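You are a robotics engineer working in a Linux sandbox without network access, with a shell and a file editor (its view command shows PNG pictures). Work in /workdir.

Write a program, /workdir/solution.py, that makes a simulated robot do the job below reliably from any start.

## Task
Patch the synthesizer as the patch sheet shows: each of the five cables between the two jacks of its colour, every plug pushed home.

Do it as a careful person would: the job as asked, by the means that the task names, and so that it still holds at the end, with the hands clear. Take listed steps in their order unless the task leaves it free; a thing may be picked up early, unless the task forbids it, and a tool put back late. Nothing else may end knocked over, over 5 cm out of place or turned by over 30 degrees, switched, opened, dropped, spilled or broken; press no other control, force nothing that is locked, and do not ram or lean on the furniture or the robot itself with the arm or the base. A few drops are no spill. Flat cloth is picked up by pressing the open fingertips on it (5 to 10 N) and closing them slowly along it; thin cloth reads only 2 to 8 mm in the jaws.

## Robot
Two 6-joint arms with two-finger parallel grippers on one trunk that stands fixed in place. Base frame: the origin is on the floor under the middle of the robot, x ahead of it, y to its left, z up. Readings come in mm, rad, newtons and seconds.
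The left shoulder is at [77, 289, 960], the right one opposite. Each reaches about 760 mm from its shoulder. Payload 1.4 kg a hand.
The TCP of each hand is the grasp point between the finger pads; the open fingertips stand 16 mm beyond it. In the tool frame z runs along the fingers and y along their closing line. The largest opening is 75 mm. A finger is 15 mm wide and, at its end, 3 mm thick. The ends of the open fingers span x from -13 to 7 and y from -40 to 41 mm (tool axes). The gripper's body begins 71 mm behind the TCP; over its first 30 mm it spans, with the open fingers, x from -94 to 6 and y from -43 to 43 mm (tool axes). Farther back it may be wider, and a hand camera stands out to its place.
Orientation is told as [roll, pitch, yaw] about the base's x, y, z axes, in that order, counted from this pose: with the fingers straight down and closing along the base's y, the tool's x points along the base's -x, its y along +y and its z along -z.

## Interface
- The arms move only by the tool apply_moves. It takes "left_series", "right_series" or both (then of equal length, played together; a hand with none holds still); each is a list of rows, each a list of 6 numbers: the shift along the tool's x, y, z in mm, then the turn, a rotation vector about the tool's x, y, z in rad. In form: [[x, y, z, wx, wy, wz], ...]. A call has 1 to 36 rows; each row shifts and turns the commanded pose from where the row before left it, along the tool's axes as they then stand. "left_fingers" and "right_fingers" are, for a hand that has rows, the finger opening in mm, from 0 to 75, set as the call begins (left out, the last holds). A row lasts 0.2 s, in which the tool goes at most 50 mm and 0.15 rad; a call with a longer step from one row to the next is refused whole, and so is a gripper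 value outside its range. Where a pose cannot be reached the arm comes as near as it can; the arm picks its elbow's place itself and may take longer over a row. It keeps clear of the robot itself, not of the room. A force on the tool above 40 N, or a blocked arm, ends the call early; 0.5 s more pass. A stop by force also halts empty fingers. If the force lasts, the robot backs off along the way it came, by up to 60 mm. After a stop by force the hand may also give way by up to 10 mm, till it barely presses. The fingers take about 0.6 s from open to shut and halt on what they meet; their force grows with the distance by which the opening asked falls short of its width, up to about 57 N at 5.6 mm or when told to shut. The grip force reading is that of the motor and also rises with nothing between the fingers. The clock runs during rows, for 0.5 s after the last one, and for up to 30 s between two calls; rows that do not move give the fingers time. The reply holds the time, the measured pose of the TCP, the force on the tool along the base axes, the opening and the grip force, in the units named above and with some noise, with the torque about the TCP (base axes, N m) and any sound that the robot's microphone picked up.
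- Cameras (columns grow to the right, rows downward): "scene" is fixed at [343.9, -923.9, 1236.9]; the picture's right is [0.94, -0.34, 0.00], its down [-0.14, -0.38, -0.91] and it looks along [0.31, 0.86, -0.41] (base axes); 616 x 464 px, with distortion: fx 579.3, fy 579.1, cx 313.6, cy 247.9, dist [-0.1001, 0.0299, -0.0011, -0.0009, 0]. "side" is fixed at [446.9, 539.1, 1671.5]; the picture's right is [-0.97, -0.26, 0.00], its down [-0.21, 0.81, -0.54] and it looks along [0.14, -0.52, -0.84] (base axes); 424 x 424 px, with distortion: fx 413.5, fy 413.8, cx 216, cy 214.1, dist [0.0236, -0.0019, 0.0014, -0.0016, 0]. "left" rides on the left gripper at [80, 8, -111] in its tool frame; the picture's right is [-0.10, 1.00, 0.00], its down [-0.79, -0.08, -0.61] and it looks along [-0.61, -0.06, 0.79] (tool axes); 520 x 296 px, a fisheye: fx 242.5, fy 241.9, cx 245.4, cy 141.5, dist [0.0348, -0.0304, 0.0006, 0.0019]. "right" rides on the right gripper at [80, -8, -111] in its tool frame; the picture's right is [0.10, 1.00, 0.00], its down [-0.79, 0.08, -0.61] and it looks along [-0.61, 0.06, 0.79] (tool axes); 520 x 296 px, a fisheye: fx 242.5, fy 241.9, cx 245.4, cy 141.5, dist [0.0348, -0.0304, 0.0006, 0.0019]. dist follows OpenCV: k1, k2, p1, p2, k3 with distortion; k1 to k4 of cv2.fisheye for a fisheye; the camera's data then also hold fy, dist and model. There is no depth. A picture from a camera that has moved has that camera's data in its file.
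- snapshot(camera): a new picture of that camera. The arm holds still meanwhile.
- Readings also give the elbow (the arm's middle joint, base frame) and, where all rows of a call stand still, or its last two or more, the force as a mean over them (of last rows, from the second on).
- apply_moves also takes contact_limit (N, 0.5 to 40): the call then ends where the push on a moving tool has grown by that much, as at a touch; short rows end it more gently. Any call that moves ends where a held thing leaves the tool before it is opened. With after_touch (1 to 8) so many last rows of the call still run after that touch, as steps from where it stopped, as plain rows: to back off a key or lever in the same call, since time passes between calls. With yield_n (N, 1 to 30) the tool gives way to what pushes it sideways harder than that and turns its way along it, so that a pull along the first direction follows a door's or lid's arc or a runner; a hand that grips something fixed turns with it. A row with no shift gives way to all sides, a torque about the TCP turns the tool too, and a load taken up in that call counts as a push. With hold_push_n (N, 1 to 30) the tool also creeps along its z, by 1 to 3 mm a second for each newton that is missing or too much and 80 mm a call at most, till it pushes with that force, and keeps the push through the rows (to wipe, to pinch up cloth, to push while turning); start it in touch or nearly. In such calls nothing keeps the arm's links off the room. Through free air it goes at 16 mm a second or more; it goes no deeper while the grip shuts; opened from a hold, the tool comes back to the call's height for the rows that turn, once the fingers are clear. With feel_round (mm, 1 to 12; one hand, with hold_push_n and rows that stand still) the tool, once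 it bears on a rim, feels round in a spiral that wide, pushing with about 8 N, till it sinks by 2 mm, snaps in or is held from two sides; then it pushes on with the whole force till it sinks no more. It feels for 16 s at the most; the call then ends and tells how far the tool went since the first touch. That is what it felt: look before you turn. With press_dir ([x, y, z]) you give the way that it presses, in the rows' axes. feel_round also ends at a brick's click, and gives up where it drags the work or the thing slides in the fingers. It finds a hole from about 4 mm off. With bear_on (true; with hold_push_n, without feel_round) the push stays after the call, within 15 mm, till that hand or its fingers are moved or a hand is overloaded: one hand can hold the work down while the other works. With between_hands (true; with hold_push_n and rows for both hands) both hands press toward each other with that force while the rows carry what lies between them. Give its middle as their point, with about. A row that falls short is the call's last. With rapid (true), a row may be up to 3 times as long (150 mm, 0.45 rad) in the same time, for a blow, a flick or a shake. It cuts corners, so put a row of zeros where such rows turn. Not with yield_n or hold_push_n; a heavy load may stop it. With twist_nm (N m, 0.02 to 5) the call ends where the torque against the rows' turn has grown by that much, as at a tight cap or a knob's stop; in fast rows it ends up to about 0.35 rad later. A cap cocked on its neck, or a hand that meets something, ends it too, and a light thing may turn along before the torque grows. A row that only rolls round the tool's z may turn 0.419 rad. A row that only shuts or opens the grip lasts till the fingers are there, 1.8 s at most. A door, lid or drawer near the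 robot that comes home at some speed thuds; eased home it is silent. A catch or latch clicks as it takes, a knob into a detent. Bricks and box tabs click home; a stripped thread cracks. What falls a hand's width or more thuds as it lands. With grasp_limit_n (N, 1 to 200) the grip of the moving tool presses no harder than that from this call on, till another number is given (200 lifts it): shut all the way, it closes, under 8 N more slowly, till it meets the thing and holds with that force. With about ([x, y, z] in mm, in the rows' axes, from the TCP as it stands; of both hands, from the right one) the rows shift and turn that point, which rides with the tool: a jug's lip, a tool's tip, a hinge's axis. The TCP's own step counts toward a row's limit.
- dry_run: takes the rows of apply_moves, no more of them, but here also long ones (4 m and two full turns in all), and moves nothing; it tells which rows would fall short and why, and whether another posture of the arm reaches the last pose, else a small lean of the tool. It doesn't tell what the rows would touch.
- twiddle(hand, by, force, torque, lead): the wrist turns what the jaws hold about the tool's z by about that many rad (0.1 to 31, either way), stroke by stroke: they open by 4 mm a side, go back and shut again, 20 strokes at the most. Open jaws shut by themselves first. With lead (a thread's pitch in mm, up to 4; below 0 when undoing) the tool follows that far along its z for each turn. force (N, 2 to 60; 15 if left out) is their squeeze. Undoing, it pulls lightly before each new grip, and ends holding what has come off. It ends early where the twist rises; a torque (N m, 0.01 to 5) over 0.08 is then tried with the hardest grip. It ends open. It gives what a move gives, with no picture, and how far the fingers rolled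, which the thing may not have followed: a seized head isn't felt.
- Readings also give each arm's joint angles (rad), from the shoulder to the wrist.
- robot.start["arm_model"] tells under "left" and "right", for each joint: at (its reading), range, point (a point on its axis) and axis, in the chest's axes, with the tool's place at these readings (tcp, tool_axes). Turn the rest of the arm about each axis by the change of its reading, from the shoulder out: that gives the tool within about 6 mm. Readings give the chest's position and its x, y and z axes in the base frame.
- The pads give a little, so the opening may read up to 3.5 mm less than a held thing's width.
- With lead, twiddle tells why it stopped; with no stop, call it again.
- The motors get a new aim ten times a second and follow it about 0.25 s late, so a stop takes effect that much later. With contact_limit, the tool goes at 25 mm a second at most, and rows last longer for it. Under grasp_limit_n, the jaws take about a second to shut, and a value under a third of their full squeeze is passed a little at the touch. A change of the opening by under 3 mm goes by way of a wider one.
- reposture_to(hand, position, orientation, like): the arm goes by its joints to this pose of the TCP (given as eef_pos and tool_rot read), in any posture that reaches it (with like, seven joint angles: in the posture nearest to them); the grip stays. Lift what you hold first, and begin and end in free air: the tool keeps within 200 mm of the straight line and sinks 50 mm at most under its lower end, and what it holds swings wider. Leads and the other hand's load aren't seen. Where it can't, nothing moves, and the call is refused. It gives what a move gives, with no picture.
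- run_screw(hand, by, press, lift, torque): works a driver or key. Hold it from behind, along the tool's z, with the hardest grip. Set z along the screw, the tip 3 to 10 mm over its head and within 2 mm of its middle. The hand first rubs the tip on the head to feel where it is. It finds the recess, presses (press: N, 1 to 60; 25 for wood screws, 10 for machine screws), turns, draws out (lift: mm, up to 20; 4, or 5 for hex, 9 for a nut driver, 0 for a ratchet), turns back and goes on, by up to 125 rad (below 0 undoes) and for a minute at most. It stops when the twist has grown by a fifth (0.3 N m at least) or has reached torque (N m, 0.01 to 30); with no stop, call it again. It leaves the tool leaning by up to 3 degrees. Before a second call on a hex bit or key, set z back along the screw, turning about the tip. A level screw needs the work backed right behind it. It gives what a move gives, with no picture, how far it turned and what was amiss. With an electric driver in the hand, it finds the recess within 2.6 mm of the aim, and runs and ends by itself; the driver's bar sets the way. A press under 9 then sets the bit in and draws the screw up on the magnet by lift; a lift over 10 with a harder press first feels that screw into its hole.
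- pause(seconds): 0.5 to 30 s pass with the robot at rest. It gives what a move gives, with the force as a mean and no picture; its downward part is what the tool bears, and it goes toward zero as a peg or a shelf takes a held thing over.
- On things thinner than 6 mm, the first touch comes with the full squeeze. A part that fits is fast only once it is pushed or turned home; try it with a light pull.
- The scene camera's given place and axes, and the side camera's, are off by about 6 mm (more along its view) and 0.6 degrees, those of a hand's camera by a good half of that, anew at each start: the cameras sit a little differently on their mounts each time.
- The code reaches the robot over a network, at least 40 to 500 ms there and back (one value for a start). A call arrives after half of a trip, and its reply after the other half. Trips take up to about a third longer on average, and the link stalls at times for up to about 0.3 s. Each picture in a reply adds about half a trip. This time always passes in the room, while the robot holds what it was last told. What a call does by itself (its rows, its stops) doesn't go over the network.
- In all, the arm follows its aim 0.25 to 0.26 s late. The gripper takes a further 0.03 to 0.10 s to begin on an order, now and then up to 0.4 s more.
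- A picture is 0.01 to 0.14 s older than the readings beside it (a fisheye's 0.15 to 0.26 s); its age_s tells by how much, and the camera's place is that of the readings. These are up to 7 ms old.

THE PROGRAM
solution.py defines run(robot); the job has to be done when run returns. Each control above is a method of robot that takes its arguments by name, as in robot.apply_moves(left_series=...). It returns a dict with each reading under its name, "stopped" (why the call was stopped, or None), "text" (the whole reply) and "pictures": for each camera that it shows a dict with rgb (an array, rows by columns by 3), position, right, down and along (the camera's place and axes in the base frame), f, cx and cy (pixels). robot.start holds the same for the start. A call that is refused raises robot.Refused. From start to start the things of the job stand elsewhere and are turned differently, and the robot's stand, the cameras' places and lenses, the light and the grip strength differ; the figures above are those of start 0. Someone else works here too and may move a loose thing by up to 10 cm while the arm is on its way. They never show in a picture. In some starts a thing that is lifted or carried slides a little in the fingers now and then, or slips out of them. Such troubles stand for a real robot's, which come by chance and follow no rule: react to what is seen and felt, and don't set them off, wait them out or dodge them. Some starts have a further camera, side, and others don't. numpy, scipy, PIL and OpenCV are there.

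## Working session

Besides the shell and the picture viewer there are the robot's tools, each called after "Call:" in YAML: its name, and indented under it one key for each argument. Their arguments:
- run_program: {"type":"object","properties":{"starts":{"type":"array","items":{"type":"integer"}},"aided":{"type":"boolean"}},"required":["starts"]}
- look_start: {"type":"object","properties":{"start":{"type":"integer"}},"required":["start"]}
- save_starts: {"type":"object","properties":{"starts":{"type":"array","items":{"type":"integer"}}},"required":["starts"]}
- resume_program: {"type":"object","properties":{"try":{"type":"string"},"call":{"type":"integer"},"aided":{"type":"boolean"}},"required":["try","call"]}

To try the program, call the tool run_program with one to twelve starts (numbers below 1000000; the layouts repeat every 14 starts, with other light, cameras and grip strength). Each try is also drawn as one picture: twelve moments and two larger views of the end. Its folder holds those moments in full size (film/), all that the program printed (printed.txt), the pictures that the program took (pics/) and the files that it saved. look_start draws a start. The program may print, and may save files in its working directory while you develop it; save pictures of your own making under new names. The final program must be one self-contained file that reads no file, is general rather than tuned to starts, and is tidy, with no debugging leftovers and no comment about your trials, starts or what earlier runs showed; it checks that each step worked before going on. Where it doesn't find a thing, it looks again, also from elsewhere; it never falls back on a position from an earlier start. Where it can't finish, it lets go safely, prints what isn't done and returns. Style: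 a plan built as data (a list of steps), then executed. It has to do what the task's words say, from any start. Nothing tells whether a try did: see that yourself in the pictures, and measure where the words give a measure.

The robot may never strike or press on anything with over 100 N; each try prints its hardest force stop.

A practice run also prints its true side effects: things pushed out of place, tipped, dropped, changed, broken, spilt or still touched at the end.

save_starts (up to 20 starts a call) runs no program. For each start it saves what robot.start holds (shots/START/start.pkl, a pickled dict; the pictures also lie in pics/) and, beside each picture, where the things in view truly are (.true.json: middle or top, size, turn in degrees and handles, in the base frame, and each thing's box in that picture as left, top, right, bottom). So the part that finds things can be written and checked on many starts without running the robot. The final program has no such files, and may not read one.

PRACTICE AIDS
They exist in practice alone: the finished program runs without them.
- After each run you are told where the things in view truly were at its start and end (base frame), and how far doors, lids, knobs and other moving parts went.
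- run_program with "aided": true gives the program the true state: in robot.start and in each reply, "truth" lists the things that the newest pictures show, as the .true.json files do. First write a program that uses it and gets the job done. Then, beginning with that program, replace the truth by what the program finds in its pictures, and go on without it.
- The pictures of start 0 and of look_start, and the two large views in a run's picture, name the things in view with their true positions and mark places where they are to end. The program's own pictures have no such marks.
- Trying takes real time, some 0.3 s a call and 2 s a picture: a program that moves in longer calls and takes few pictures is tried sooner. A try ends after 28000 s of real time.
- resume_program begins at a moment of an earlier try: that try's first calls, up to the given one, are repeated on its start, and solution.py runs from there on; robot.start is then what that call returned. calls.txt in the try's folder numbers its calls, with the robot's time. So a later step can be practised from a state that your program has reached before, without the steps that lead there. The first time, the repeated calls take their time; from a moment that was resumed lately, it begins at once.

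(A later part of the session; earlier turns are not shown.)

```bash
cd /workdir; wc -l src/*; cat src/a_geo.py src/c_arm.py
```

```text
   158 src/a_geo.py
   266 src/b_cam.py
   213 src/c_arm.py
   431 src/d_world.py
    47 src/e_sheet.py
   267 src/e_sight.py
    92 src/e_upright.py
   523 src/f_plan.py
   882 src/g_work.py
   115 src/z_run.py
  2994 total
"""Patch the synthesizer as its patch sheet shows.

Lengths are mm and angles rad, unless a name or comment says degrees. The panel frame has its origin on the
panel in the middle of the OUT row; x points to the knobs, y to the left, z up.
"""
import contextlib
import functools
import heapq
import itertools
from collections import Counter, namedtuple

import cv2
import numpy as np
from scipy import ndimage
from scipy.optimize import least_squares
from scipy.spatial import KDTree
from scipy.spatial.distance import cdist
from scipy.spatial.transform import Rotation

HANDS = ("left", "right")
UP = np.array([0., 0., 1.])
DOWN_POSE = np.diag([-1., 1., -1.])
rad = np.radians


class Trouble(Exception):
    """A step did not work."""


class Blocked(Trouble):
    """A step cannot be done as things lie now."""


# ---------------------------------------------------------------- geometry

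def unit(v):
    v = np.asarray(v, float)
    return v / np.maximum(np.linalg.norm(v, axis=-1, keepdims=True), 1e-12)


def norm(v):
    return np.linalg.norm(v, axis=-1)


def rot(v):
    angle = np.sqrt(v[0] ** 2 + v[1] ** 2 + v[2] ** 2)
    if angle < 1e-12:
        return np.eye(3)
    k = np.array([[0, -v[2], v[1]], [v[2], 0, -v[0]], [-v[1], v[0], 0]]) / angle
    return np.eye(3) + np.sin(angle) * k + (1 - np.cos(angle)) * k @ k


def rotvec(R):
    return Rotation.from_matrix(R).as_rotvec()


def wrap(angle):
    return (angle + np.pi) % (2 * np.pi) - np.pi


def heading(angle):
    return np.array([np.cos(angle), np.sin(angle), 0.])


def azimuth(v):
    return np.arctan2(v[1], v[0])


class Pose:
    """A rigid transform."""

    def __init__(self, p=(0, 0, 0), R=None):
        self.p = np.array(p, float)
        self.R = np.eye(3) if R is None else R

    def __matmul__(self, other):
        if isinstance(other, Pose):
            return Pose(self.p + self.R @ other.p, self.R @ other.R)
        return np.asarray(other, float) @ self.R.T + self.p

    def inv(self):
        return Pose(-self.p @ self.R, self.R.T)

    def shifted(self, by):
        return Pose(self.p + by, self.R)

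    def nudged(self, d):
        """Shifted by d[:3] and turned about its own origin by d[3:], both in the parent's axes."""
        return Pose(self.p + d[:3], rot(d[3:]) @ self.R)

    def minus(self, other):
        return np.r_[self.p - other.p, rotvec(self.R @ other.R.T)]


def tool_axes(yaw, tilt):
    """Fingers closing level, turned to the heading yaw and tilted from straight down toward it."""
    return rot([0, 0, yaw]) @ rot([0, -tilt, 0]) @ DOWN_POSE


# ---------------------------------------------------------------- arm kinematics

SHOULDER = {"left": np.array([60., 300., 960.]), "right": np.array([60., -300., 960.])}
JOINT_RANGE = np.array([[-2.58, 2.58], [-1.535, 2.059], [0.035, 3.054],
                        [-1.535, 1.535], [-1.535, 1.535], [-2.059, 2.059]])
UPPER_ARM, FOREARM, WRIST_LINK, WRIST_TO_TCP = 264., np.array([-60., 0., 245.]), 74., np.array([44., 0., 166.3])


def forward(hand, q):
    """The tool's pose, and the places of shoulder, elbow, wrist pitch joint and wrist centre."""
    A = rot([0, 0, q[0]])
    points = [SHOULDER[hand] + A @ [20, 0, 0]]
    for angle, link in zip(q[1:4], ([0, 0, UPPER_ARM], FOREARM, [0, 0, WRIST_LINK])):
        A = A @ rot([0, angle, 0])
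        points.append(points[-1] + A @ link)
    A = A @ rot([-q[4], 0, 0]) @ rot([0, 0, q[5]])
    return Pose(points[-1] + A @ WRIST_TO_TCP, A), np.array(points)


def inverse(hand, pose):
    """Joint angles for a pose (None if too far) and the reach that is left over."""
    wrist = pose.p - pose.R @ WRIST_TO_TCP - SHOULDER[hand]
    swing = azimuth(wrist)
    out, side, z = heading(swing), heading(swing + np.pi / 2), pose.R[:, 2]
    link = unit(z - side * (z @ side))
    joint = wrist - WRIST_LINK * link
    r, h = joint @ out - 20, joint[2]
    span, a, b = np.hypot(r, h), UPPER_ARM, norm(FOREARM)
    if not 60 < span < a + b:
        return None, a + b - span
    lift = np.arctan2(r, h) - np.arccos((a * a + span * span - b * b) / (2 * a * span))
    elbow = np.pi - np.arccos((a * a + b * b - span * span) / (2 * a * b)) + np.arctan2(-FOREARM[0], FOREARM[2])
    x0 = np.cross(side, link)
    roll = np.arctan2(pose.R[:, 0] @ np.cross(z, x0), pose.R[:, 0] @ x0)
    pitch = wrap(np.arctan2(link @ out, link[2]) - lift - elbow)
    return np.array([swing, lift, elbow, pitch, np.arcsin(np.clip(z @ side, -1, 1)), roll]), a + b - span


def within_range(q, margin):
    return q is not None and bool(np.all((q > JOINT_RANGE[:, 0] + margin) & (q < JOINT_RANGE[:, 1] - margin)))


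# Sections of a finger: z, x from, x to, thickness (tool axes).
FINGER = ((16, -5, 6, 3), (-25, -43, 7, 14), (-52, -72, 7, 26), (-54, -94, 7, 28), (-70, -94, 7, 28))


def finger_corners(side, opening):
    return np.array([[[x, side * (opening / 2 + y), z] for x in (x0, x1) for y in (0, thick)]
                     for z, x0, x1, thick in FINGER], float)


def inside_hand(points, opening, margin):
    """Which points (tool frame) lie in the fingers or the gripper's body."""
    x, y, z = np.moveaxis(points, -1, 0)
    levels, backs, fronts, thick = np.array(FINGER[::-1], float).T
    inner = np.where(z > levels[0], opening / 2 - margin, -1)
    return ((z < levels[-1] + margin) & (z > -200) & (x < np.interp(z, levels, fronts) + margin)
            & (x > np.interp(z, levels, backs) - 1.4 * margin)
            & (abs(y) > inner) & (abs(y) < opening / 2 + np.interp(z, levels, thick) + margin))

# ---------------------------------------------------------------- arms

# What is unknown about an arm: six joint offsets, the camera's seat (six numbers), the sag of three joints,
# and a shift of the whole arm.
ARM_SPREAD = np.r_[rad([.4, .4, .3, 3.2, 3.2, 3.2]), [3.] * 3, [rad(.35)] * 3, [rad(.35)] * 3, [2.5] * 3]
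ZEROED_AT = np.array([0, .4, 1.5, np.pi - 1.9, 0, 0])  # the posture in which the offsets do not shift the tool
PLAY = np.diag([.6] * 3 + [rad(.2)] * 3) ** 2
STIFFNESS = 1000 * np.array([250., 400., 250., 14., 17., 17.])  # of the joints, in N mm a rad
STILL, FULL_GRIP = [0.] * 6, 200


def tool_reading(reply, hand):
    turn = Rotation.from_euler("xyz", reply[hand + "_tool_rot"]).as_matrix()
    return Pose(reply[hand + "_eef_pos"], turn @ DOWN_POSE)


def sagged(q, errors):
    """The true joint angles behind the read ones."""
    lean = np.sin(np.cumsum(q[1:4]))
    load = np.array([lean @ [1, .7, .3], lean @ [0, .7, .3], lean[2]])
    return q + errors[:6] + np.r_[0, errors[12:15] * load, 0, 0]


def arm_shift(errors):
    wrist = np.r_[0, 0, 0, errors[3:6]]
    return forward("left", ZEROED_AT)[0].p - forward("left", ZEROED_AT + wrist)[0].p + errors[15:]


def between(a, b, step=35., turn=0.11):
    """Poses from a (left out) straight to b."""
    d = b.minus(a)
    n = max(1, int(np.ceil(max(norm(d[:3]) / step, norm(d[3:]) / turn))))
    return [a.nudged(d * (i + 1) / n) for i in range(n)]


class Ear:
    """Keeps the time, and counts the plugs that are home by their sounds: a snap in, a pop out."""

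    def __init__(self):
        self.snaps, self.home, self.time = 0, 0, 0.

    def listen(self, reply):
        self.time = reply.get("t") or self.time
        for line in reply["text"].splitlines():
            if line.startswith("heard"):
                self.snaps += line.count("snap")
                self.home += line.count("snap") - line.count("pop")
        return reply


class Arm:
    """One arm, moved in true poses: its joint errors are learnt from where its camera sees the panel."""

    def __init__(self, robot, hand, ear, make_way):
        self.robot, self.hand, self.ear, self.make_way = robot, hand, ear, make_way
        self.sightings = []
        self.believe(np.zeros(len(ARM_SPREAD)))
        self.read(robot.start)
        self.lens = View(hand, robot.start["pictures"][hand])
        self.mount = self.reading.inv() @ self.lens.given
        self.reset_command()

    def believe(self, errors):
        self.errors, self.shift = errors, arm_shift(errors)

    def read(self, reply):
        hand = self.hand
        self.angles = j = [float(angle) for angle in reply[hand + "_joint angles"]]
        mirror = -1 if hand == "left" else 1
        self.q = np.array([mirror * j[0], j[1], j[3], j[4], mirror * (np.pi / 2 - j[5]), mirror * j[6]])
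        self.reading = tool_reading(reply, hand)
        self.force = np.array(reply[hand + "_ft_force"], float)
        self.opening = reply[hand + "_gripper_width"]

    def reset_command(self):
        """Make the place where the hand is its command, from which the next rows count."""
        self.command = self.reading
        turn = Rotation.from_matrix(self.reading.R @ DOWN_POSE.T).as_euler("xyz")
        with contextlib.suppress(self.robot.Refused):
            self.read(self.ear.listen(self.robot.reposture_to(
                hand=self.hand, position=self.reading.p.tolist(), orientation=turn.tolist(), like=self.angles)))

    def true_pose(self, q, reading, errors, shift):
        return (forward(self.hand, sagged(q, errors))[0] @ forward(self.hand, q)[0].inv() @ reading).shifted(shift)

    @property
    def pose(self):
        return self.true_pose(self.q, self.reading, self.errors, self.shift)

    @property
    def aim(self):
        """The true pose that the present command stands for."""
        return self.true_pose(self.q, self.command, self.errors, self.shift)

    @property
    def camera(self):
        """The camera's pose in the tool frame."""
        return self.mount.nudged(self.errors[6:12])

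    def joints(self, pose, spare=3., margin=0.03):
        """The joint readings that put the tool at this true pose; None where it is out of reach."""
        model, left_over = inverse(self.hand, pose.shifted(-self.shift))
        if model is None or left_over < spare:
            return None
        real, left_over = inverse(self.hand, pose)
        if left_over < spare or not within_range(real, margin):
            return None
        q = 2 * model - sagged(model, self.errors)
        q += model - sagged(q, self.errors)
        return q if within_range(q, margin) and q[2] > 0.24 + 3 * margin else None

    def misfit(self, errors, drift=Pose()):
        """How far the pictures disagree with these errors, in units of their uncertainty, if the panel drifts so."""
        camera, shift = self.mount.nudged(errors[6:12]), arm_shift(errors)
        return np.concatenate([errors / ARM_SPREAD] + [
            weight @ ((drift @ panel).inv() @ self.true_pose(q, reading, errors, shift) @ camera).minus(seen)
            for q, reading, panel, seen, weight in self.sightings])

    def add_sighting(self, panel, seen, info):
        """Learn from a picture that was taken from the pose seen in the panel frame."""
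        weight = np.linalg.cholesky(np.linalg.inv(np.linalg.inv(info + 1e-4 * np.eye(6)) + PLAY)).T
        self.sightings = self.sightings[:6] + self.sightings[6:][-14:] + [[self.q, self.reading, panel, seen, weight]]
        self.believe(ARM_SPREAD * least_squares(lambda z: self.misfit(z * ARM_SPREAD), self.errors / ARM_SPREAD,
                                                loss="soft_l1", f_scale=2, max_nfev=4).x)

    def rows(self, commands):
        """The rows that lead from the present command through these."""
        return [[float(v) for v in np.r_[(b.p - a.p) @ a.R, rotvec(a.R.T @ b.R)]]
                for a, b in zip([self.command] + commands, commands)]

    def nearest_joints(self, pose):
        """The joint readings that come nearest to a pose which may be a little out of reach; None if it is far out."""
        inward = unit(SHOULDER[self.hand] - pose.p)
        for drawn_in in (0, 2, 5, 9):
            q = self.joints(pose.shifted(drawn_in * inward), -3, -.12)
            if q is not None:
                return np.clip(q, JOINT_RANGE[:, 0] + .005, JOINT_RANGE[:, 1] - .005)
        return None

    def commands(self, poses):
        """The commands, a row apart, that take the tool through these true poses."""
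        commands = [self.command]
        for pose in poses:
            q = self.nearest_joints(pose)
            if q is not None:
                commands += between(commands[-1], forward(self.hand, q)[0], 48, 0.145)
            elif pose is poses[-1]:
                raise Trouble(f"the {self.hand} arm cannot reach its way")
        return commands[1:]

    def objection(self, poses):
        """What the robot itself has against this way; empty if nothing."""
        commands = self.commands(poses)
        rows = self.rows(commands[::-1 - len(commands) // 36][::-1])
        try:
            text = self.ear.listen(self.robot.dry_run(**{self.hand + "_series": rows}))["text"]
        except self.robot.Refused:
            return ""
        return text if "fall short" in text else ""

    def play(self, poses, fingers=None, rest=1, **options):
        """Go through these true poses, a row each, and stand still for some more."""
        if poses:
            self.make_way(self, poses)
        commands = self.commands(poses)
        rows = self.rows(commands) + [STILL] * rest
        options.update({} if fingers is None else {self.hand + "_fingers": float(fingers)})
        for first in range(0, len(rows), 36):
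            try:
                reply = self.robot.apply_moves(**{self.hand + "_series": rows[first:first + 36]}, **options)
            except self.robot.Refused as refusal:
                self.reset_command()
                raise Trouble(f"a move was refused: {refusal}")
            self.read(self.ear.listen(reply))
            log(f"  {self.hand} t={reply['t']} rows={len(rows)} at={self.pose.p} err={self.reading.p - ([self.command] + commands)[-1].p} F={self.force} w={self.opening} {options} g={reply[self.hand + '_grip_force']} {reply['stopped'] or ''}")  # DEV
            if reply["stopped"] or "out of reach" in reply["text"]:
                self.reset_command()
                if reply["stopped"] or commands and norm(commands[-1].p - self.reading.p) > 12:
                    raise Trouble(f"the {self.hand} arm was stopped: {reply['stopped'] or 'out of reach'}")
                return
        self.command = commands[-1] if commands else self.command

    def follow(self, poses, step, **options):
        """Go through these poses in steps of at most this length."""
        self.play([pose for a, b in zip([self.aim] + poses, poses) for pose in between(a, b, step)], **options)

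    def line(self, target, step=35., **options):
        self.follow([target], step, **options)

    def grip(self, opening, limit=FULL_GRIP):
        self.play([], fingers=opening, rest=5 + 2 * (limit < FULL_GRIP), grasp_limit_n=limit)

    def approach(self, target, way, tolerance, trim=0.):
        """Come to a pose, always along the same way, till it is met. Gives the shift that the command needs."""
        for _ in range(3):
            lead_in = between(self.aim, target.shifted(trim + 12 * way), 15)
            self.play(lead_in + [target.shifted(trim + d * way) for d in (8, 5, 2, 0)], rest=2)
            error = target.p - self.pose.p
            trim = trim + .8 * error
            if norm(error - way * (error @ way)) < tolerance:
                break
        return trim

    def pressing(self, pose, point, force):
        """The pose to command so that the soft joints, at this pose, press a point of the tool straight down."""
        q = self.nearest_joints(pose)
        if q is None:
            raise Trouble(f"the {self.hand} arm cannot reach its way")
        heights = [(forward(self.hand, q + d)[0] @ point)[2] for d in np.vstack([np.zeros(6), 1e-4 * np.eye(6)])]
        bend = -force * (np.array(heights[1:]) - heights[0]) / 1e-4 / STIFFNESS
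        poses = (forward(self.hand, q + share * bend)[0] @ forward(self.hand, q)[0].inv() @ pose for share in (1, .7, .4))
        return next((bent for bent in poses if self.joints(bent, 0, 0) is not None), pose)
```

```bash
cd /workdir; cat src/d_world.py
```

```text
# ---------------------------------------------------------------- the room

PIN, BODY, RELIEF = 14., 24., 10.
MIDDLE, PLUG_LENGTH = PIN + BODY / 2, PIN + BODY + RELIEF
PLUG_RADIUS, PIN_RADIUS, CABLE_RADIUS = 6., 1.75, 2.
HOME, ENTERED = -13.5, -8.  # the heights of a pin's tip over the panel: pushed home, and just standing by itself

# Boxes in the panel frame.
CASE = np.array([[-75., -172., -PANEL_HEIGHT], [79., 172., 3.]])
KNOBS = np.array([[42., -132., 0.], [68., 132., 17.]])
# Boxes in the table frame, which is where the panel stands at first.
MAT = np.array([[-95., -392., -200.], [260., 392., -PANEL_HEIGHT]])
TABLE = np.array([[-155., -900., -200.], [900., 900., -PANEL_HEIGHT - 9]])
BEYOND_MAT = np.array([[[270., -600., -60.], [600., 600., 200.]], [[230., 410., -60.], [600., 700., 50.]],
                       [[230., -700., -60.], [600., -410., 50.]]])
# The robot's own trunk, in the base frame.
TRUNK = np.array([[[-150., -432., 795.], [172., 432., 860.]], [[10., 255., 860.], [110., 345., 1000.]],
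                  [[10., -345., 860.], [110., -255., 1000.]]])


def box_distance(points, box):
    off = np.maximum(box[0] - points, points - box[1])
    return norm(np.maximum(off, 0)) + np.minimum(off.max(-1), 0)


def box_crossed(box, start, ends):
    """Whether the line from the start to each end passes through the box."""
    way = np.where(abs(ends - start) < 1e-9, 1e-9, ends - start)
    crossings = np.array([(corner - start) / way for corner in box])
    enter, leave = crossings.min(0).max(-1), crossings.max(0).min(-1)
    return (enter < leave) & (enter < 1) & (leave > 0)


def screened(panel, eye, points):
    """Whether the synthesizer or the robot's trunk stands between the eye and each point."""
    return (box_crossed(CASE + [[-1, -1, 0], [1, 1, -4]], panel.inv() @ eye, panel.inv() @ points)
            | box_crossed(TRUNK[0], eye, points))


def seated_box(jack):
    return jack_place(jack) + np.array([[-6.5, -6.5, 0], [6.5, 6.5, BODY + RELIEF + 1]])


def loop_box(jack):
    """The room that the cable of a seated plug takes."""
    return jack_place(jack) + np.array([[-25., -35., -200.], [100., 35., 165.]])


@functools.lru_cache(maxsize=200)
def hand_shape(hand, opening):
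    """Points that span the hand (tool frame), their radii, and which of them are fingertips."""
    fingers = np.concatenate([finger_corners(side, opening) for side in (-1, 1)], 1)
    fingers = np.concatenate([fingers, np.linspace(fingers[0], fingers[1], 5)[1:-1], fingers[1:3].mean(0)[None]])
    fingers = fingers.reshape(-1, 3)
    body = list(itertools.product((-94, -44, 6), (-43, 0, 43), (-71, -101)))
    stick = np.linspace([80, 8 if hand == "left" else -8, -121], [0, 0, -121], 5)
    wrist = [[-44, 0, z] for z in (-130, -165, -200)]
    points = np.concatenate([fingers, body, stick, wrist])
    radii = np.r_[np.zeros(len(fingers) + len(body)), 15, [6] * 4, 30, 34, 38]
    return points, radii, points[:, 2] > -30


def arm_shape(arm, q, opening):
    """Balls that cover the whole arm in the base frame, from the shoulder out."""
    tool, joints = forward(arm.hand, sagged(q, arm.errors))
    tool, joints = tool.shifted(arm.shift), joints + np.outer([0, .5, 1, 1], arm.shift)
    points, radii, _ = hand_shape(arm.hand, round(opening))
    links = np.concatenate([np.linspace(a, b, 6) for a, b in zip(joints[:-1], joints[1:])])
    return np.concatenate([links, tool @ points]), np.r_[[42] * len(links), radii + 4]


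def in_open_view(lens, pixels, margin):
    """Whether these pixels of a hand's camera lie inside its picture and clear of its own narrow fingers."""
    u, v = pixels[..., 0] - lens.c[0], pixels[..., 1] - lens.c[1]
    inside = (v > margin - lens.c[1]) & (np.hypot(u, v) < lens.f[0] - margin) & (v < lens.c[1] - margin)
    return inside & (v < -32 - margin + np.maximum(abs(u) - 30, 0) * 1.2)


class Bench:
    """What is known about the workplace, and the means to look and to travel in it."""

    def __init__(self, robot):
        self.robot, self.ear = robot, Ear()
        self.arms = {hand: Arm(robot, hand, self.ear, self.make_way) for hand in HANDS}
        self.fixed = [name for name in robot.start["pictures"] if name not in HANDS]
        self.face = Face()
        self.greys = {name: [] for name in robot.start["pictures"]}  # the mat's colour in each camera's pictures
        self.panel, self.table, self.calibrated = None, None, False
        self.hints = []  # postures from which the panel seemed to stand elsewhere, and where
        self.seated = {}  # the colour in each jack that holds a plug
        self.holder = None  # the arm that holds a plug or a cable
        self.trail = []  # the way along which it has carried that

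    def other(self, arm):
        return self.arms[HANDS[arm.hand == "left"]]

    @property
    def mat(self):
        return self.panel.p[2] - PANEL_HEIGHT

    # -- looking

    def picture(self, name):
        """A new picture, a hand's posed by its arm."""
        view = View(name, self.ear.listen(self.robot.snapshot(camera=name))["pictures"][name])
        if name in HANDS:
            view.pose = self.arms[name].pose @ self.arms[name].camera
        for arm in self.arms.values():
            view.hide_hand(arm.pose, arm.opening, 6 if arm.hand == name else 4)
        dump(view, self)  # DEV
        if self.panel:
            self.balance(view)
        return view

    def in_sight(self, view, points):
        return (view.sample(view.clear, view.project(points)) > 0) & ~screened(self.panel, view.pose.p, points)

    def balance(self, view):
        """Take the camera's colour cast out of a picture: the mat is grey."""
        points, greys = self.table @ plane_grid(*MAT.T[:2], 10, -PANEL_HEIGHT), self.greys[view.name]
        rgb = view.sample(view.rgb, view.project(points))[self.in_sight(view, points)] + 1.
        if len(rgb) > 150:
            greys.append(np.median(rgb / rgb[:, 1:2], 0))
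        view.grey, view.colours = np.median(greys or [view.grey], 0), {}

    def search_panel(self, view):
        """Look for the panel all over the picture: its pose in the base frame, or None."""
        middle = Pose([480, 0, SHOULDER["left"][2] - 170])
        turns = rad(np.arange(-90, 91, 5))
        _, pose = self.face.search(view, middle.inv() @ view.pose, 320, turns, (.84, .92, 1, 1.09, 1.2), 4.)
        _, pose = self.face.search(view, pose, 30, rad(np.arange(-4, 5, 2)), (.96, 1, 1.04))
        found = self.face.register(view, pose, (25, .02 if view.name in self.fixed else .1))
        log("search", view.name, found and len(found[2]))  # DEV
        if found is None or len(found[2]) < 8:
            return None
        panel = view.pose @ found[0].inv()
        return Pose(panel.p, rot([0, 0, azimuth(panel.R[:, 0])]))

    def find_panel(self, views):
        for view in itertools.chain(views, map(self.picture, HANDS)):
            self.panel = self.table = self.search_panel(view)
            if self.panel:
                return
        raise Trouble("the synthesizer is not in sight")

    def look(self, arm):
        """A hand's picture, posed by the panel if that is in view. It shows also if the synthesizer has been moved."""
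        view = self.picture(arm.hand)
        guess, found = self.panel.inv() @ view.pose, None

        def drift():
            """Where the picture puts the panel, against where it is thought to be: along the table, and otherwise."""
            d = (view.pose @ found[0].inv()).minus(self.panel)
            return max(norm(d[:2]), 150 * abs(d[5])), max(abs(d[2]), 150 * norm(d[3:5]))

        if self.calibrated:
            found = self.face.register(view, guess, (3, .02))
        if found is None or max(drift()) > 5:
            found = None
            if in_open_view(view, view.project(self.panel @ JACK_PLACES), 10).sum() > 5:
                margin, turns, scales = (120, range(-30, 31, 3), [1]) if self.calibrated else (60, range(-12, 13, 3), (.9, 1, 1.1))
                _, guess = self.face.search(view, guess, margin, rad(turns), scales)
                found = self.face.register(view, guess, (15, .1), (16, 10, 6, 3, 3))
            if found and self.calibrated and max(drift()) > 5:
                log("DRIFT", drift(), len(found[2]))  # DEV
                if len(found[2]) < 12 or drift()[1] > 9:
                    return view
                if drift()[0] > 5:
                    self.suspect_move(arm, view.pose @ found[0].inv(), drift()[0] > 20 and len(found[2]) > 15)
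        log("look", arm.hand, found and (len(found[2]), (view.pose @ found[0].inv()).minus(self.panel) * [1, 1, 1, 57.3, 57.3, 57.3]))  # DEV
        if found:
            seen, info, points = found
            if self.calibrated and drift()[0] > 12:
                return view
            if drift()[0] < 3.5:
                self.hints = []
            view.pose, view.doubt = self.panel @ seen, max(.6, 12 / (len(points) + 3))
            if len(points) >= (30 if self.face.learnt else 9) and not self.seated and not self.holder:
                self.face.learn(view, seen)
            if len(points) >= (10 if self.calibrated else 8) and not self.hints:
                arm.add_sighting(self.panel, seen, info)
        return view

    def suspect_move(self, arm, place, plain):
        """Take the synthesizer to stand at this new place if that is plain, or once three postures agree on it."""
        self.hints = [(q, hint) for q, hint in self.hints
                      if norm(q - arm.q) > .3 and norm(hint.minus(place) * [1, 1, 0, 0, 0, 150]) < 6] + [(arm.q, place)]
        if plain or len(self.hints) > 2:
            log("MOVED", place.minus(self.panel))  # DEV
            self.panel, self.hints = Pose([*place.p[:2], self.panel.p[2]], rot([0, 0, azimuth(place.R[:, 0])])), []

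    def settle_frames(self):
        """Fit the panel's place together with both arms' errors."""
        arms, n = list(self.arms.values()), len(ARM_SPREAD)

        def drift(z):
            return self.panel.nudged(np.r_[20 * z[:3], 0, 0, .04 * z[3]]) @ self.panel.inv()

        def misfit(z):
            return np.concatenate([z[:4]] + [arm.misfit(z[4 + i * n:4 + (i + 1) * n] * ARM_SPREAD, drift(z))
                                             for i, arm in enumerate(arms)])

        start = np.concatenate([np.zeros(4)] + [arm.errors / ARM_SPREAD for arm in arms])
        z = least_squares(misfit, start, loss="soft_l1", f_scale=2, max_nfev=15).x
        log("rms", np.std(misfit(z)))  # DEV
        shift = drift(z)
        for i, arm in enumerate(arms):
            arm.believe(z[4 + i * n:4 + (i + 1) * n] * ARM_SPREAD)
            for sighting in arm.sightings:
                sighting[2] = shift @ sighting[2]
            log("errors", arm.hand, np.degrees(arm.errors[:6]), arm.errors[6:9], np.degrees(arm.errors[9:15]), arm.errors[15:], arm.shift)  # DEV
        self.panel = self.table = shift @ self.panel
        self.calibrated = True
        log("panel", self.panel.p, np.degrees(azimuth(self.panel.R[:, 0])), "TRUE", true_panel(self) and true_panel(self).p)  # DEV

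    # -- room to move

    def clearance(self, arm, pose, opening):
        """How far the fingertips stay from the things on the table, and the rest of the hand from the table too."""
        points, radii, tips = hand_shape(arm.hand, round(opening))
        things = ((self.table, [MAT, TABLE, *BEYOND_MAT]), (self.panel, [CASE, KNOBS, *map(seated_box, self.seated)]))
        gaps = np.hstack([box_distance((frame.inv() @ pose @ points)[:, None], np.swapaxes(boxes, 0, 1)) for frame, boxes in things])
        return gaps[tips, 2:].min(), (gaps.min(1) - radii)[~tips].min()

    def off_loops(self, arm, pose, opening):
        """How far the hand stays from the cables that stand up from the panel."""
        points, radii, _ = hand_shape(arm.hand, round(opening))
        local = self.panel.inv() @ pose @ points
        return min([(box_distance(local, loop_box(jack)) - radii).min() for jack in self.seated], default=99.)

    def off_trunk(self, arm, q, opening):
        balls, radii = (part[9:] for part in arm_shape(arm, q, opening))
        return (box_distance(balls[:, None], TRUNK.swapaxes(0, 1)).min(1) - radii).min()

    def off_other_arm(self, arm, q, opening):
        other = self.other(arm)
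        (mine, r), (theirs, s) = arm_shape(arm, q, opening), arm_shape(other, other.q, other.opening)
        r, s = (radii + 10 * (radii > 30) for radii in (r, s))  # the wrist's motors stand out
        return (cdist(mine, theirs) - r[:, None] - s).min()

    def links_apart(self, arm, q, other_q):
        """How far each arm's links stay from the other arm in these postures."""
        (mine, r), (theirs, s) = arm_shape(arm, q, 20), arm_shape(self.other(arm), other_q, 20)
        return (cdist(mine, theirs) - r[:, None] - s - 20)[(r > 30)[:, None] | (s > 30)].min()

    def can_take(self, arm, pose, opening, spare=3., margin=.03):
        """Whether the arm reaches this pose clear of the trunk."""
        q = arm.joints(pose, spare, margin)
        return q is not None and self.off_trunk(arm, q, opening) > 4

    def raised(self, arm, pose, height, opening):
        """A pose so much higher, pitched up or drawn in as far as the arm needs it."""
        outward = heading(azimuth(pose.p - SHOULDER[arm.hand]))
        for pitch, back in itertools.product((0, .15, .3, .5, .8), (0, 30, -30, 60, 100)):
            tried = Pose(pose.p + height * UP - back * outward, rot(pitch * np.cross(outward, UP)) @ pose.R)
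            if self.can_take(arm, tried, opening):
                return tried
        return pose

    def route(self, arm, target, opening, load=None):
        """Poses that lead to the target clear of everything: straight, by the joints, over the top or round the front."""
        start = arm.aim

        def by_joints(a, b):
            qa, qb = (inverse(arm.hand, pose)[0] for pose in (a, b))
            if qa is None or qb is None:
                return between(a, b)
            n = int(max(abs(qb - qa).max() / .08, len(between(a, b))))
            return [forward(arm.hand, q)[0] for q in np.linspace(qa, qb, n + 2)[1:]]

        def gaps(pose):
            points = self.panel.inv() @ pose @ np.array([[0, 0, 16], [0, 0, 16] if load is None else load])
            over_plugs = box_distance(points, CASE + [[0, 0, 0], [0, 0, 45 if self.seated else 15]]).min()
            return np.array([min(*self.clearance(arm, pose, opening), points[:, 2].min() + PANEL_HEIGHT),
                             over_plugs + 10, self.off_loops(arm, pose, opening) - 20])

        def brushing(path):
            """How much too near the path comes to the standing cables; without end if it comes near anything else."""
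            worst = 0.
            for pose in path[len(path) // 2:] + path[:len(path) // 2]:
                short = np.min([[25] * 3] + [g - 2 + .35 * norm(pose.p - p) for p, g in ends], 0) - gaps(pose)
                if short[:2].max() > 0:
                    return np.inf
                worst = max(worst, short[2])
            return worst

        def possible(pose):
            q = arm.joints(pose, 0.5, 0.01)
            return q is not None and self.off_trunk(arm, q, opening) >= 0 and self.off_other_arm(arm, q, opening) >= apart

        def legs(pose):
            """Ways out from an end of the route: their lengths, how much they brush, and their poses."""
            yield 0, 0, [pose]
            for rise, front in [(50, 0), (100, 0), (160, 0)] + [(15, 45), (15, 90), (70, 120), (240, 0)] * bool(self.seated):
                leg = between(pose, self.raised(arm, pose.shifted(-front * self.panel.R[:, 0]), rise, opening))
                if all(map(possible, leg)):
                    yield np.hypot(rise, front), brushing(leg), [pose] + leg

        def paths():
            """The possible ones, by length and brushing; the middle of each is worked out only when its turn comes."""
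            queue, count = [], itertools.count()
            for (length, worst, out), (more, other, back), middle in itertools.product(legs(start), legs(target), (between, by_joints)):
                base = (length + more) / 20
                heapq.heappush(queue, (base + max(worst, other), next(count), base, None, middle, out, back))
            while queue:
                cost, _, base, path, middle, out, back = heapq.heappop(queue)
                if cost == np.inf:
                    return
                if path is None:
                    path = middle(out[-1], back[-1])
                    heapq.heappush(queue, (max(cost, base + brushing(path)), next(count), base, path, middle, out, back))
                elif all(map(possible, path[len(path) // 2:] + path[:len(path) // 2])):
                    if cost - base > 10: log("brushing route", round(cost - base))  # DEV
                    yield out[1:] + path + back[-2::-1]

        ends, last = [(pose.p, gaps(pose)) for pose in (start, target)], arm.joints(target, 0.5, 0.01)
        if last is None:
            return None
        apart = np.clip(min(self.off_other_arm(arm, q, opening) for q in (arm.q, last)) - 8, 12, 26)
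        return next((path for path in itertools.islice(paths(), 6 * possible(target)) if not arm.objection(path)), None)

    def travel(self, arm, target, fingers=None, load=None):
        path = self.route(arm, target, arm.opening if fingers is None else fingers, load)
        if path is None:
            raise Trouble(f"the {arm.hand} arm finds no free way")
        if arm is self.holder:
            self.trail += path
            arm.follow(path, 22, rest=2)
        else:
            arm.play(path, fingers, rest=2)
        if norm(arm.reading.p - arm.command.p) > 25:
            arm.reset_command()
            raise Trouble(f"something holds the {arm.hand} arm back")

    def make_way(self, arm, poses):
        """Park the other arm if it is idle and stands in this one's way."""
        other, q = self.other(arm), arm.joints(poses[-1], -3, -.02)
        if other is not self.holder and q is not None and self.off_other_arm(arm, arm.q, 20) < 110:
            if self.off_other_arm(arm, q, 12) < 12 or "other arm" in arm.objection(poses):
                self.park(other)

    def park(self, arm):
        side = 1 if arm.hand == "left" else -1
        place = Pose([320, side * 460, self.panel.p[2] + 190], tool_axes(side * .4, 0))
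        if norm(arm.pose.p - place.p) > 40:
            self.travel(arm, place)

    # -- places to look from

    def viewpoints(self, arm, spot, worth):
        """Poses of this arm that show a spot, the best first.

        worth(eyes, jacks) rates the camera's places, given how many jacks each has in view.
        """
        outward, options = azimuth(spot - SHOULDER[arm.hand]), []
        places = np.array(list(itertools.product(range(-210, 121, 30), range(-210, 211, 30), (60, 100, 140, 190))), float)
        places += [spot[0], spot[1], self.panel.p[2]]
        over_case = box_distance(self.panel.inv() @ places * [1, 1, 0], CASE) < 40
        places = places[~over_case | (places[:, 2] > self.panel.p[2] + 80)]
        jacks, start = self.panel @ JACK_PLACES, self.panel.inv() @ spot
        screens = [CASE - [[0, 0, 0], [0, 0, 4]]] + [seated_box(jack) for jack in self.seated]
        screens = [box for box in screens if box_distance(start, box) > 0]
        for yaw, tilt in itertools.product(outward + rad(np.arange(-75, 76, 15)), rad([-15, 0, 15, 30, 45])):
            axes = tool_axes(yaw, tilt)
            eyes, turn = places + axes @ arm.camera.p, axes @ arm.camera.R
            seen = in_open_view(arm.lens, arm.lens.lens((spot - eyes) @ turn), 35)
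            tools, eyes = places[seen], eyes[seen]
            shown = in_open_view(arm.lens, arm.lens.lens((jacks - eyes[:, None]) @ turn), 15).sum(1)
            hidden = sum(box_crossed(box, start, self.panel.inv() @ eyes) for box in screens) + box_crossed(TRUNK[0], spot, eyes)
            values = worth(eyes, shown) * .2 ** hidden / norm(spot - SHOULDER[arm.hand]) ** 2
            options += [(values[i], Pose(tools[i], axes)) for i in np.flatnonzero(values > 0)]
        for value, pose in sorted(options, key=lambda option: -option[0]):
            if (self.off_loops(arm, pose, 10) > 15 and self.can_take(arm, pose, 10, 10, .1)
                    and min(self.clearance(arm, pose, 10)) > 35):
                yield value, pose

    def sees_past_holder(self, arm, camera, spot):
        """Whether the hand that holds a plug leaves the spot and enough of the panel in this camera's view."""
        points = np.vstack([spot, self.panel @ JACK_PLACES])
        lines = self.holder.pose.inv() @ np.linspace(points, camera.p, 60)
        shown = in_open_view(arm.lens, arm.lens.project(points, camera), 15) & ~inside_hand(lines, 12, 2).any(0)
        return shown[0] and shown.sum() > 5

    def view_from_best(self, arms, spot, worth):
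        """Take one of these arms to the best place to look at the spot from, and look."""
        options = heapq.merge(*[zip(self.viewpoints(arm, spot, worth), itertools.repeat(arm)) for arm in arms],
                              key=lambda option: -option[0][0])
        tries = 0
        for (_, pose), arm in options:
            if self.holder and not self.sees_past_holder(arm, pose @ arm.camera, spot):
                continue
            try:
                if not self.holder:
                    self.park(self.other(arm))
                if self.off_other_arm(arm, arm.joints(pose), 10) > 35:
                    self.travel(arm, pose, 0 if arm.opening > 12 else None)
                    return self.look(arm)
            except Trouble:
                tries += 1
                if tries > 10:
                    break
        return None

    def calibrate(self, arm):
        """Show the panel to the hand's camera from postures that differ as much as they can."""
        jacks, options, visited = self.panel @ JACK_PLACES, [], []
        for x, y, z, yaw, tilt in itertools.product(
                (-130, -80, -30, 20), range(-180, 181, 60), (85, 120), range(-80, 81, 40), (-5, 15, 35, 55)):
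            pose = self.panel @ Pose([x, y, z], tool_axes(rad(yaw), rad(tilt)))
            camera = pose @ arm.camera
            shown = in_open_view(arm.lens, arm.lens.project(jacks, camera), 22)
            fineness = (shown * (camera.p[2] - jacks[:, 2]) / norm(jacks - camera.p) ** 2).sum()
            if (shown.sum() >= 9 and fineness > .018 and self.can_take(arm, pose, 12, 25, .17)
                    and min(self.clearance(arm, pose, 12)) > 45):
                options.append((pose, arm.joints(pose), shown.sum(), fineness))
        self.park(self.other(arm))
        while options and len(arm.sightings) < 5 and len(visited) < 16:
            if visited:
                options.sort(key=lambda o: min(norm(o[1] - q) for q in visited) * (o[2] * o[3]) ** .5)
            else:
                options.sort(key=lambda o: o[2] + 60 * o[3])
            pose, q, *_ = options.pop()
            path = self.route(arm, pose, 12)
            if path:
                visited.append(q)
                arm.play(path, 0, rest=2)
                self.look(arm)
        if len(arm.sightings) < 3:
            raise Trouble(f"the {arm.hand} camera cannot make out the panel")
```

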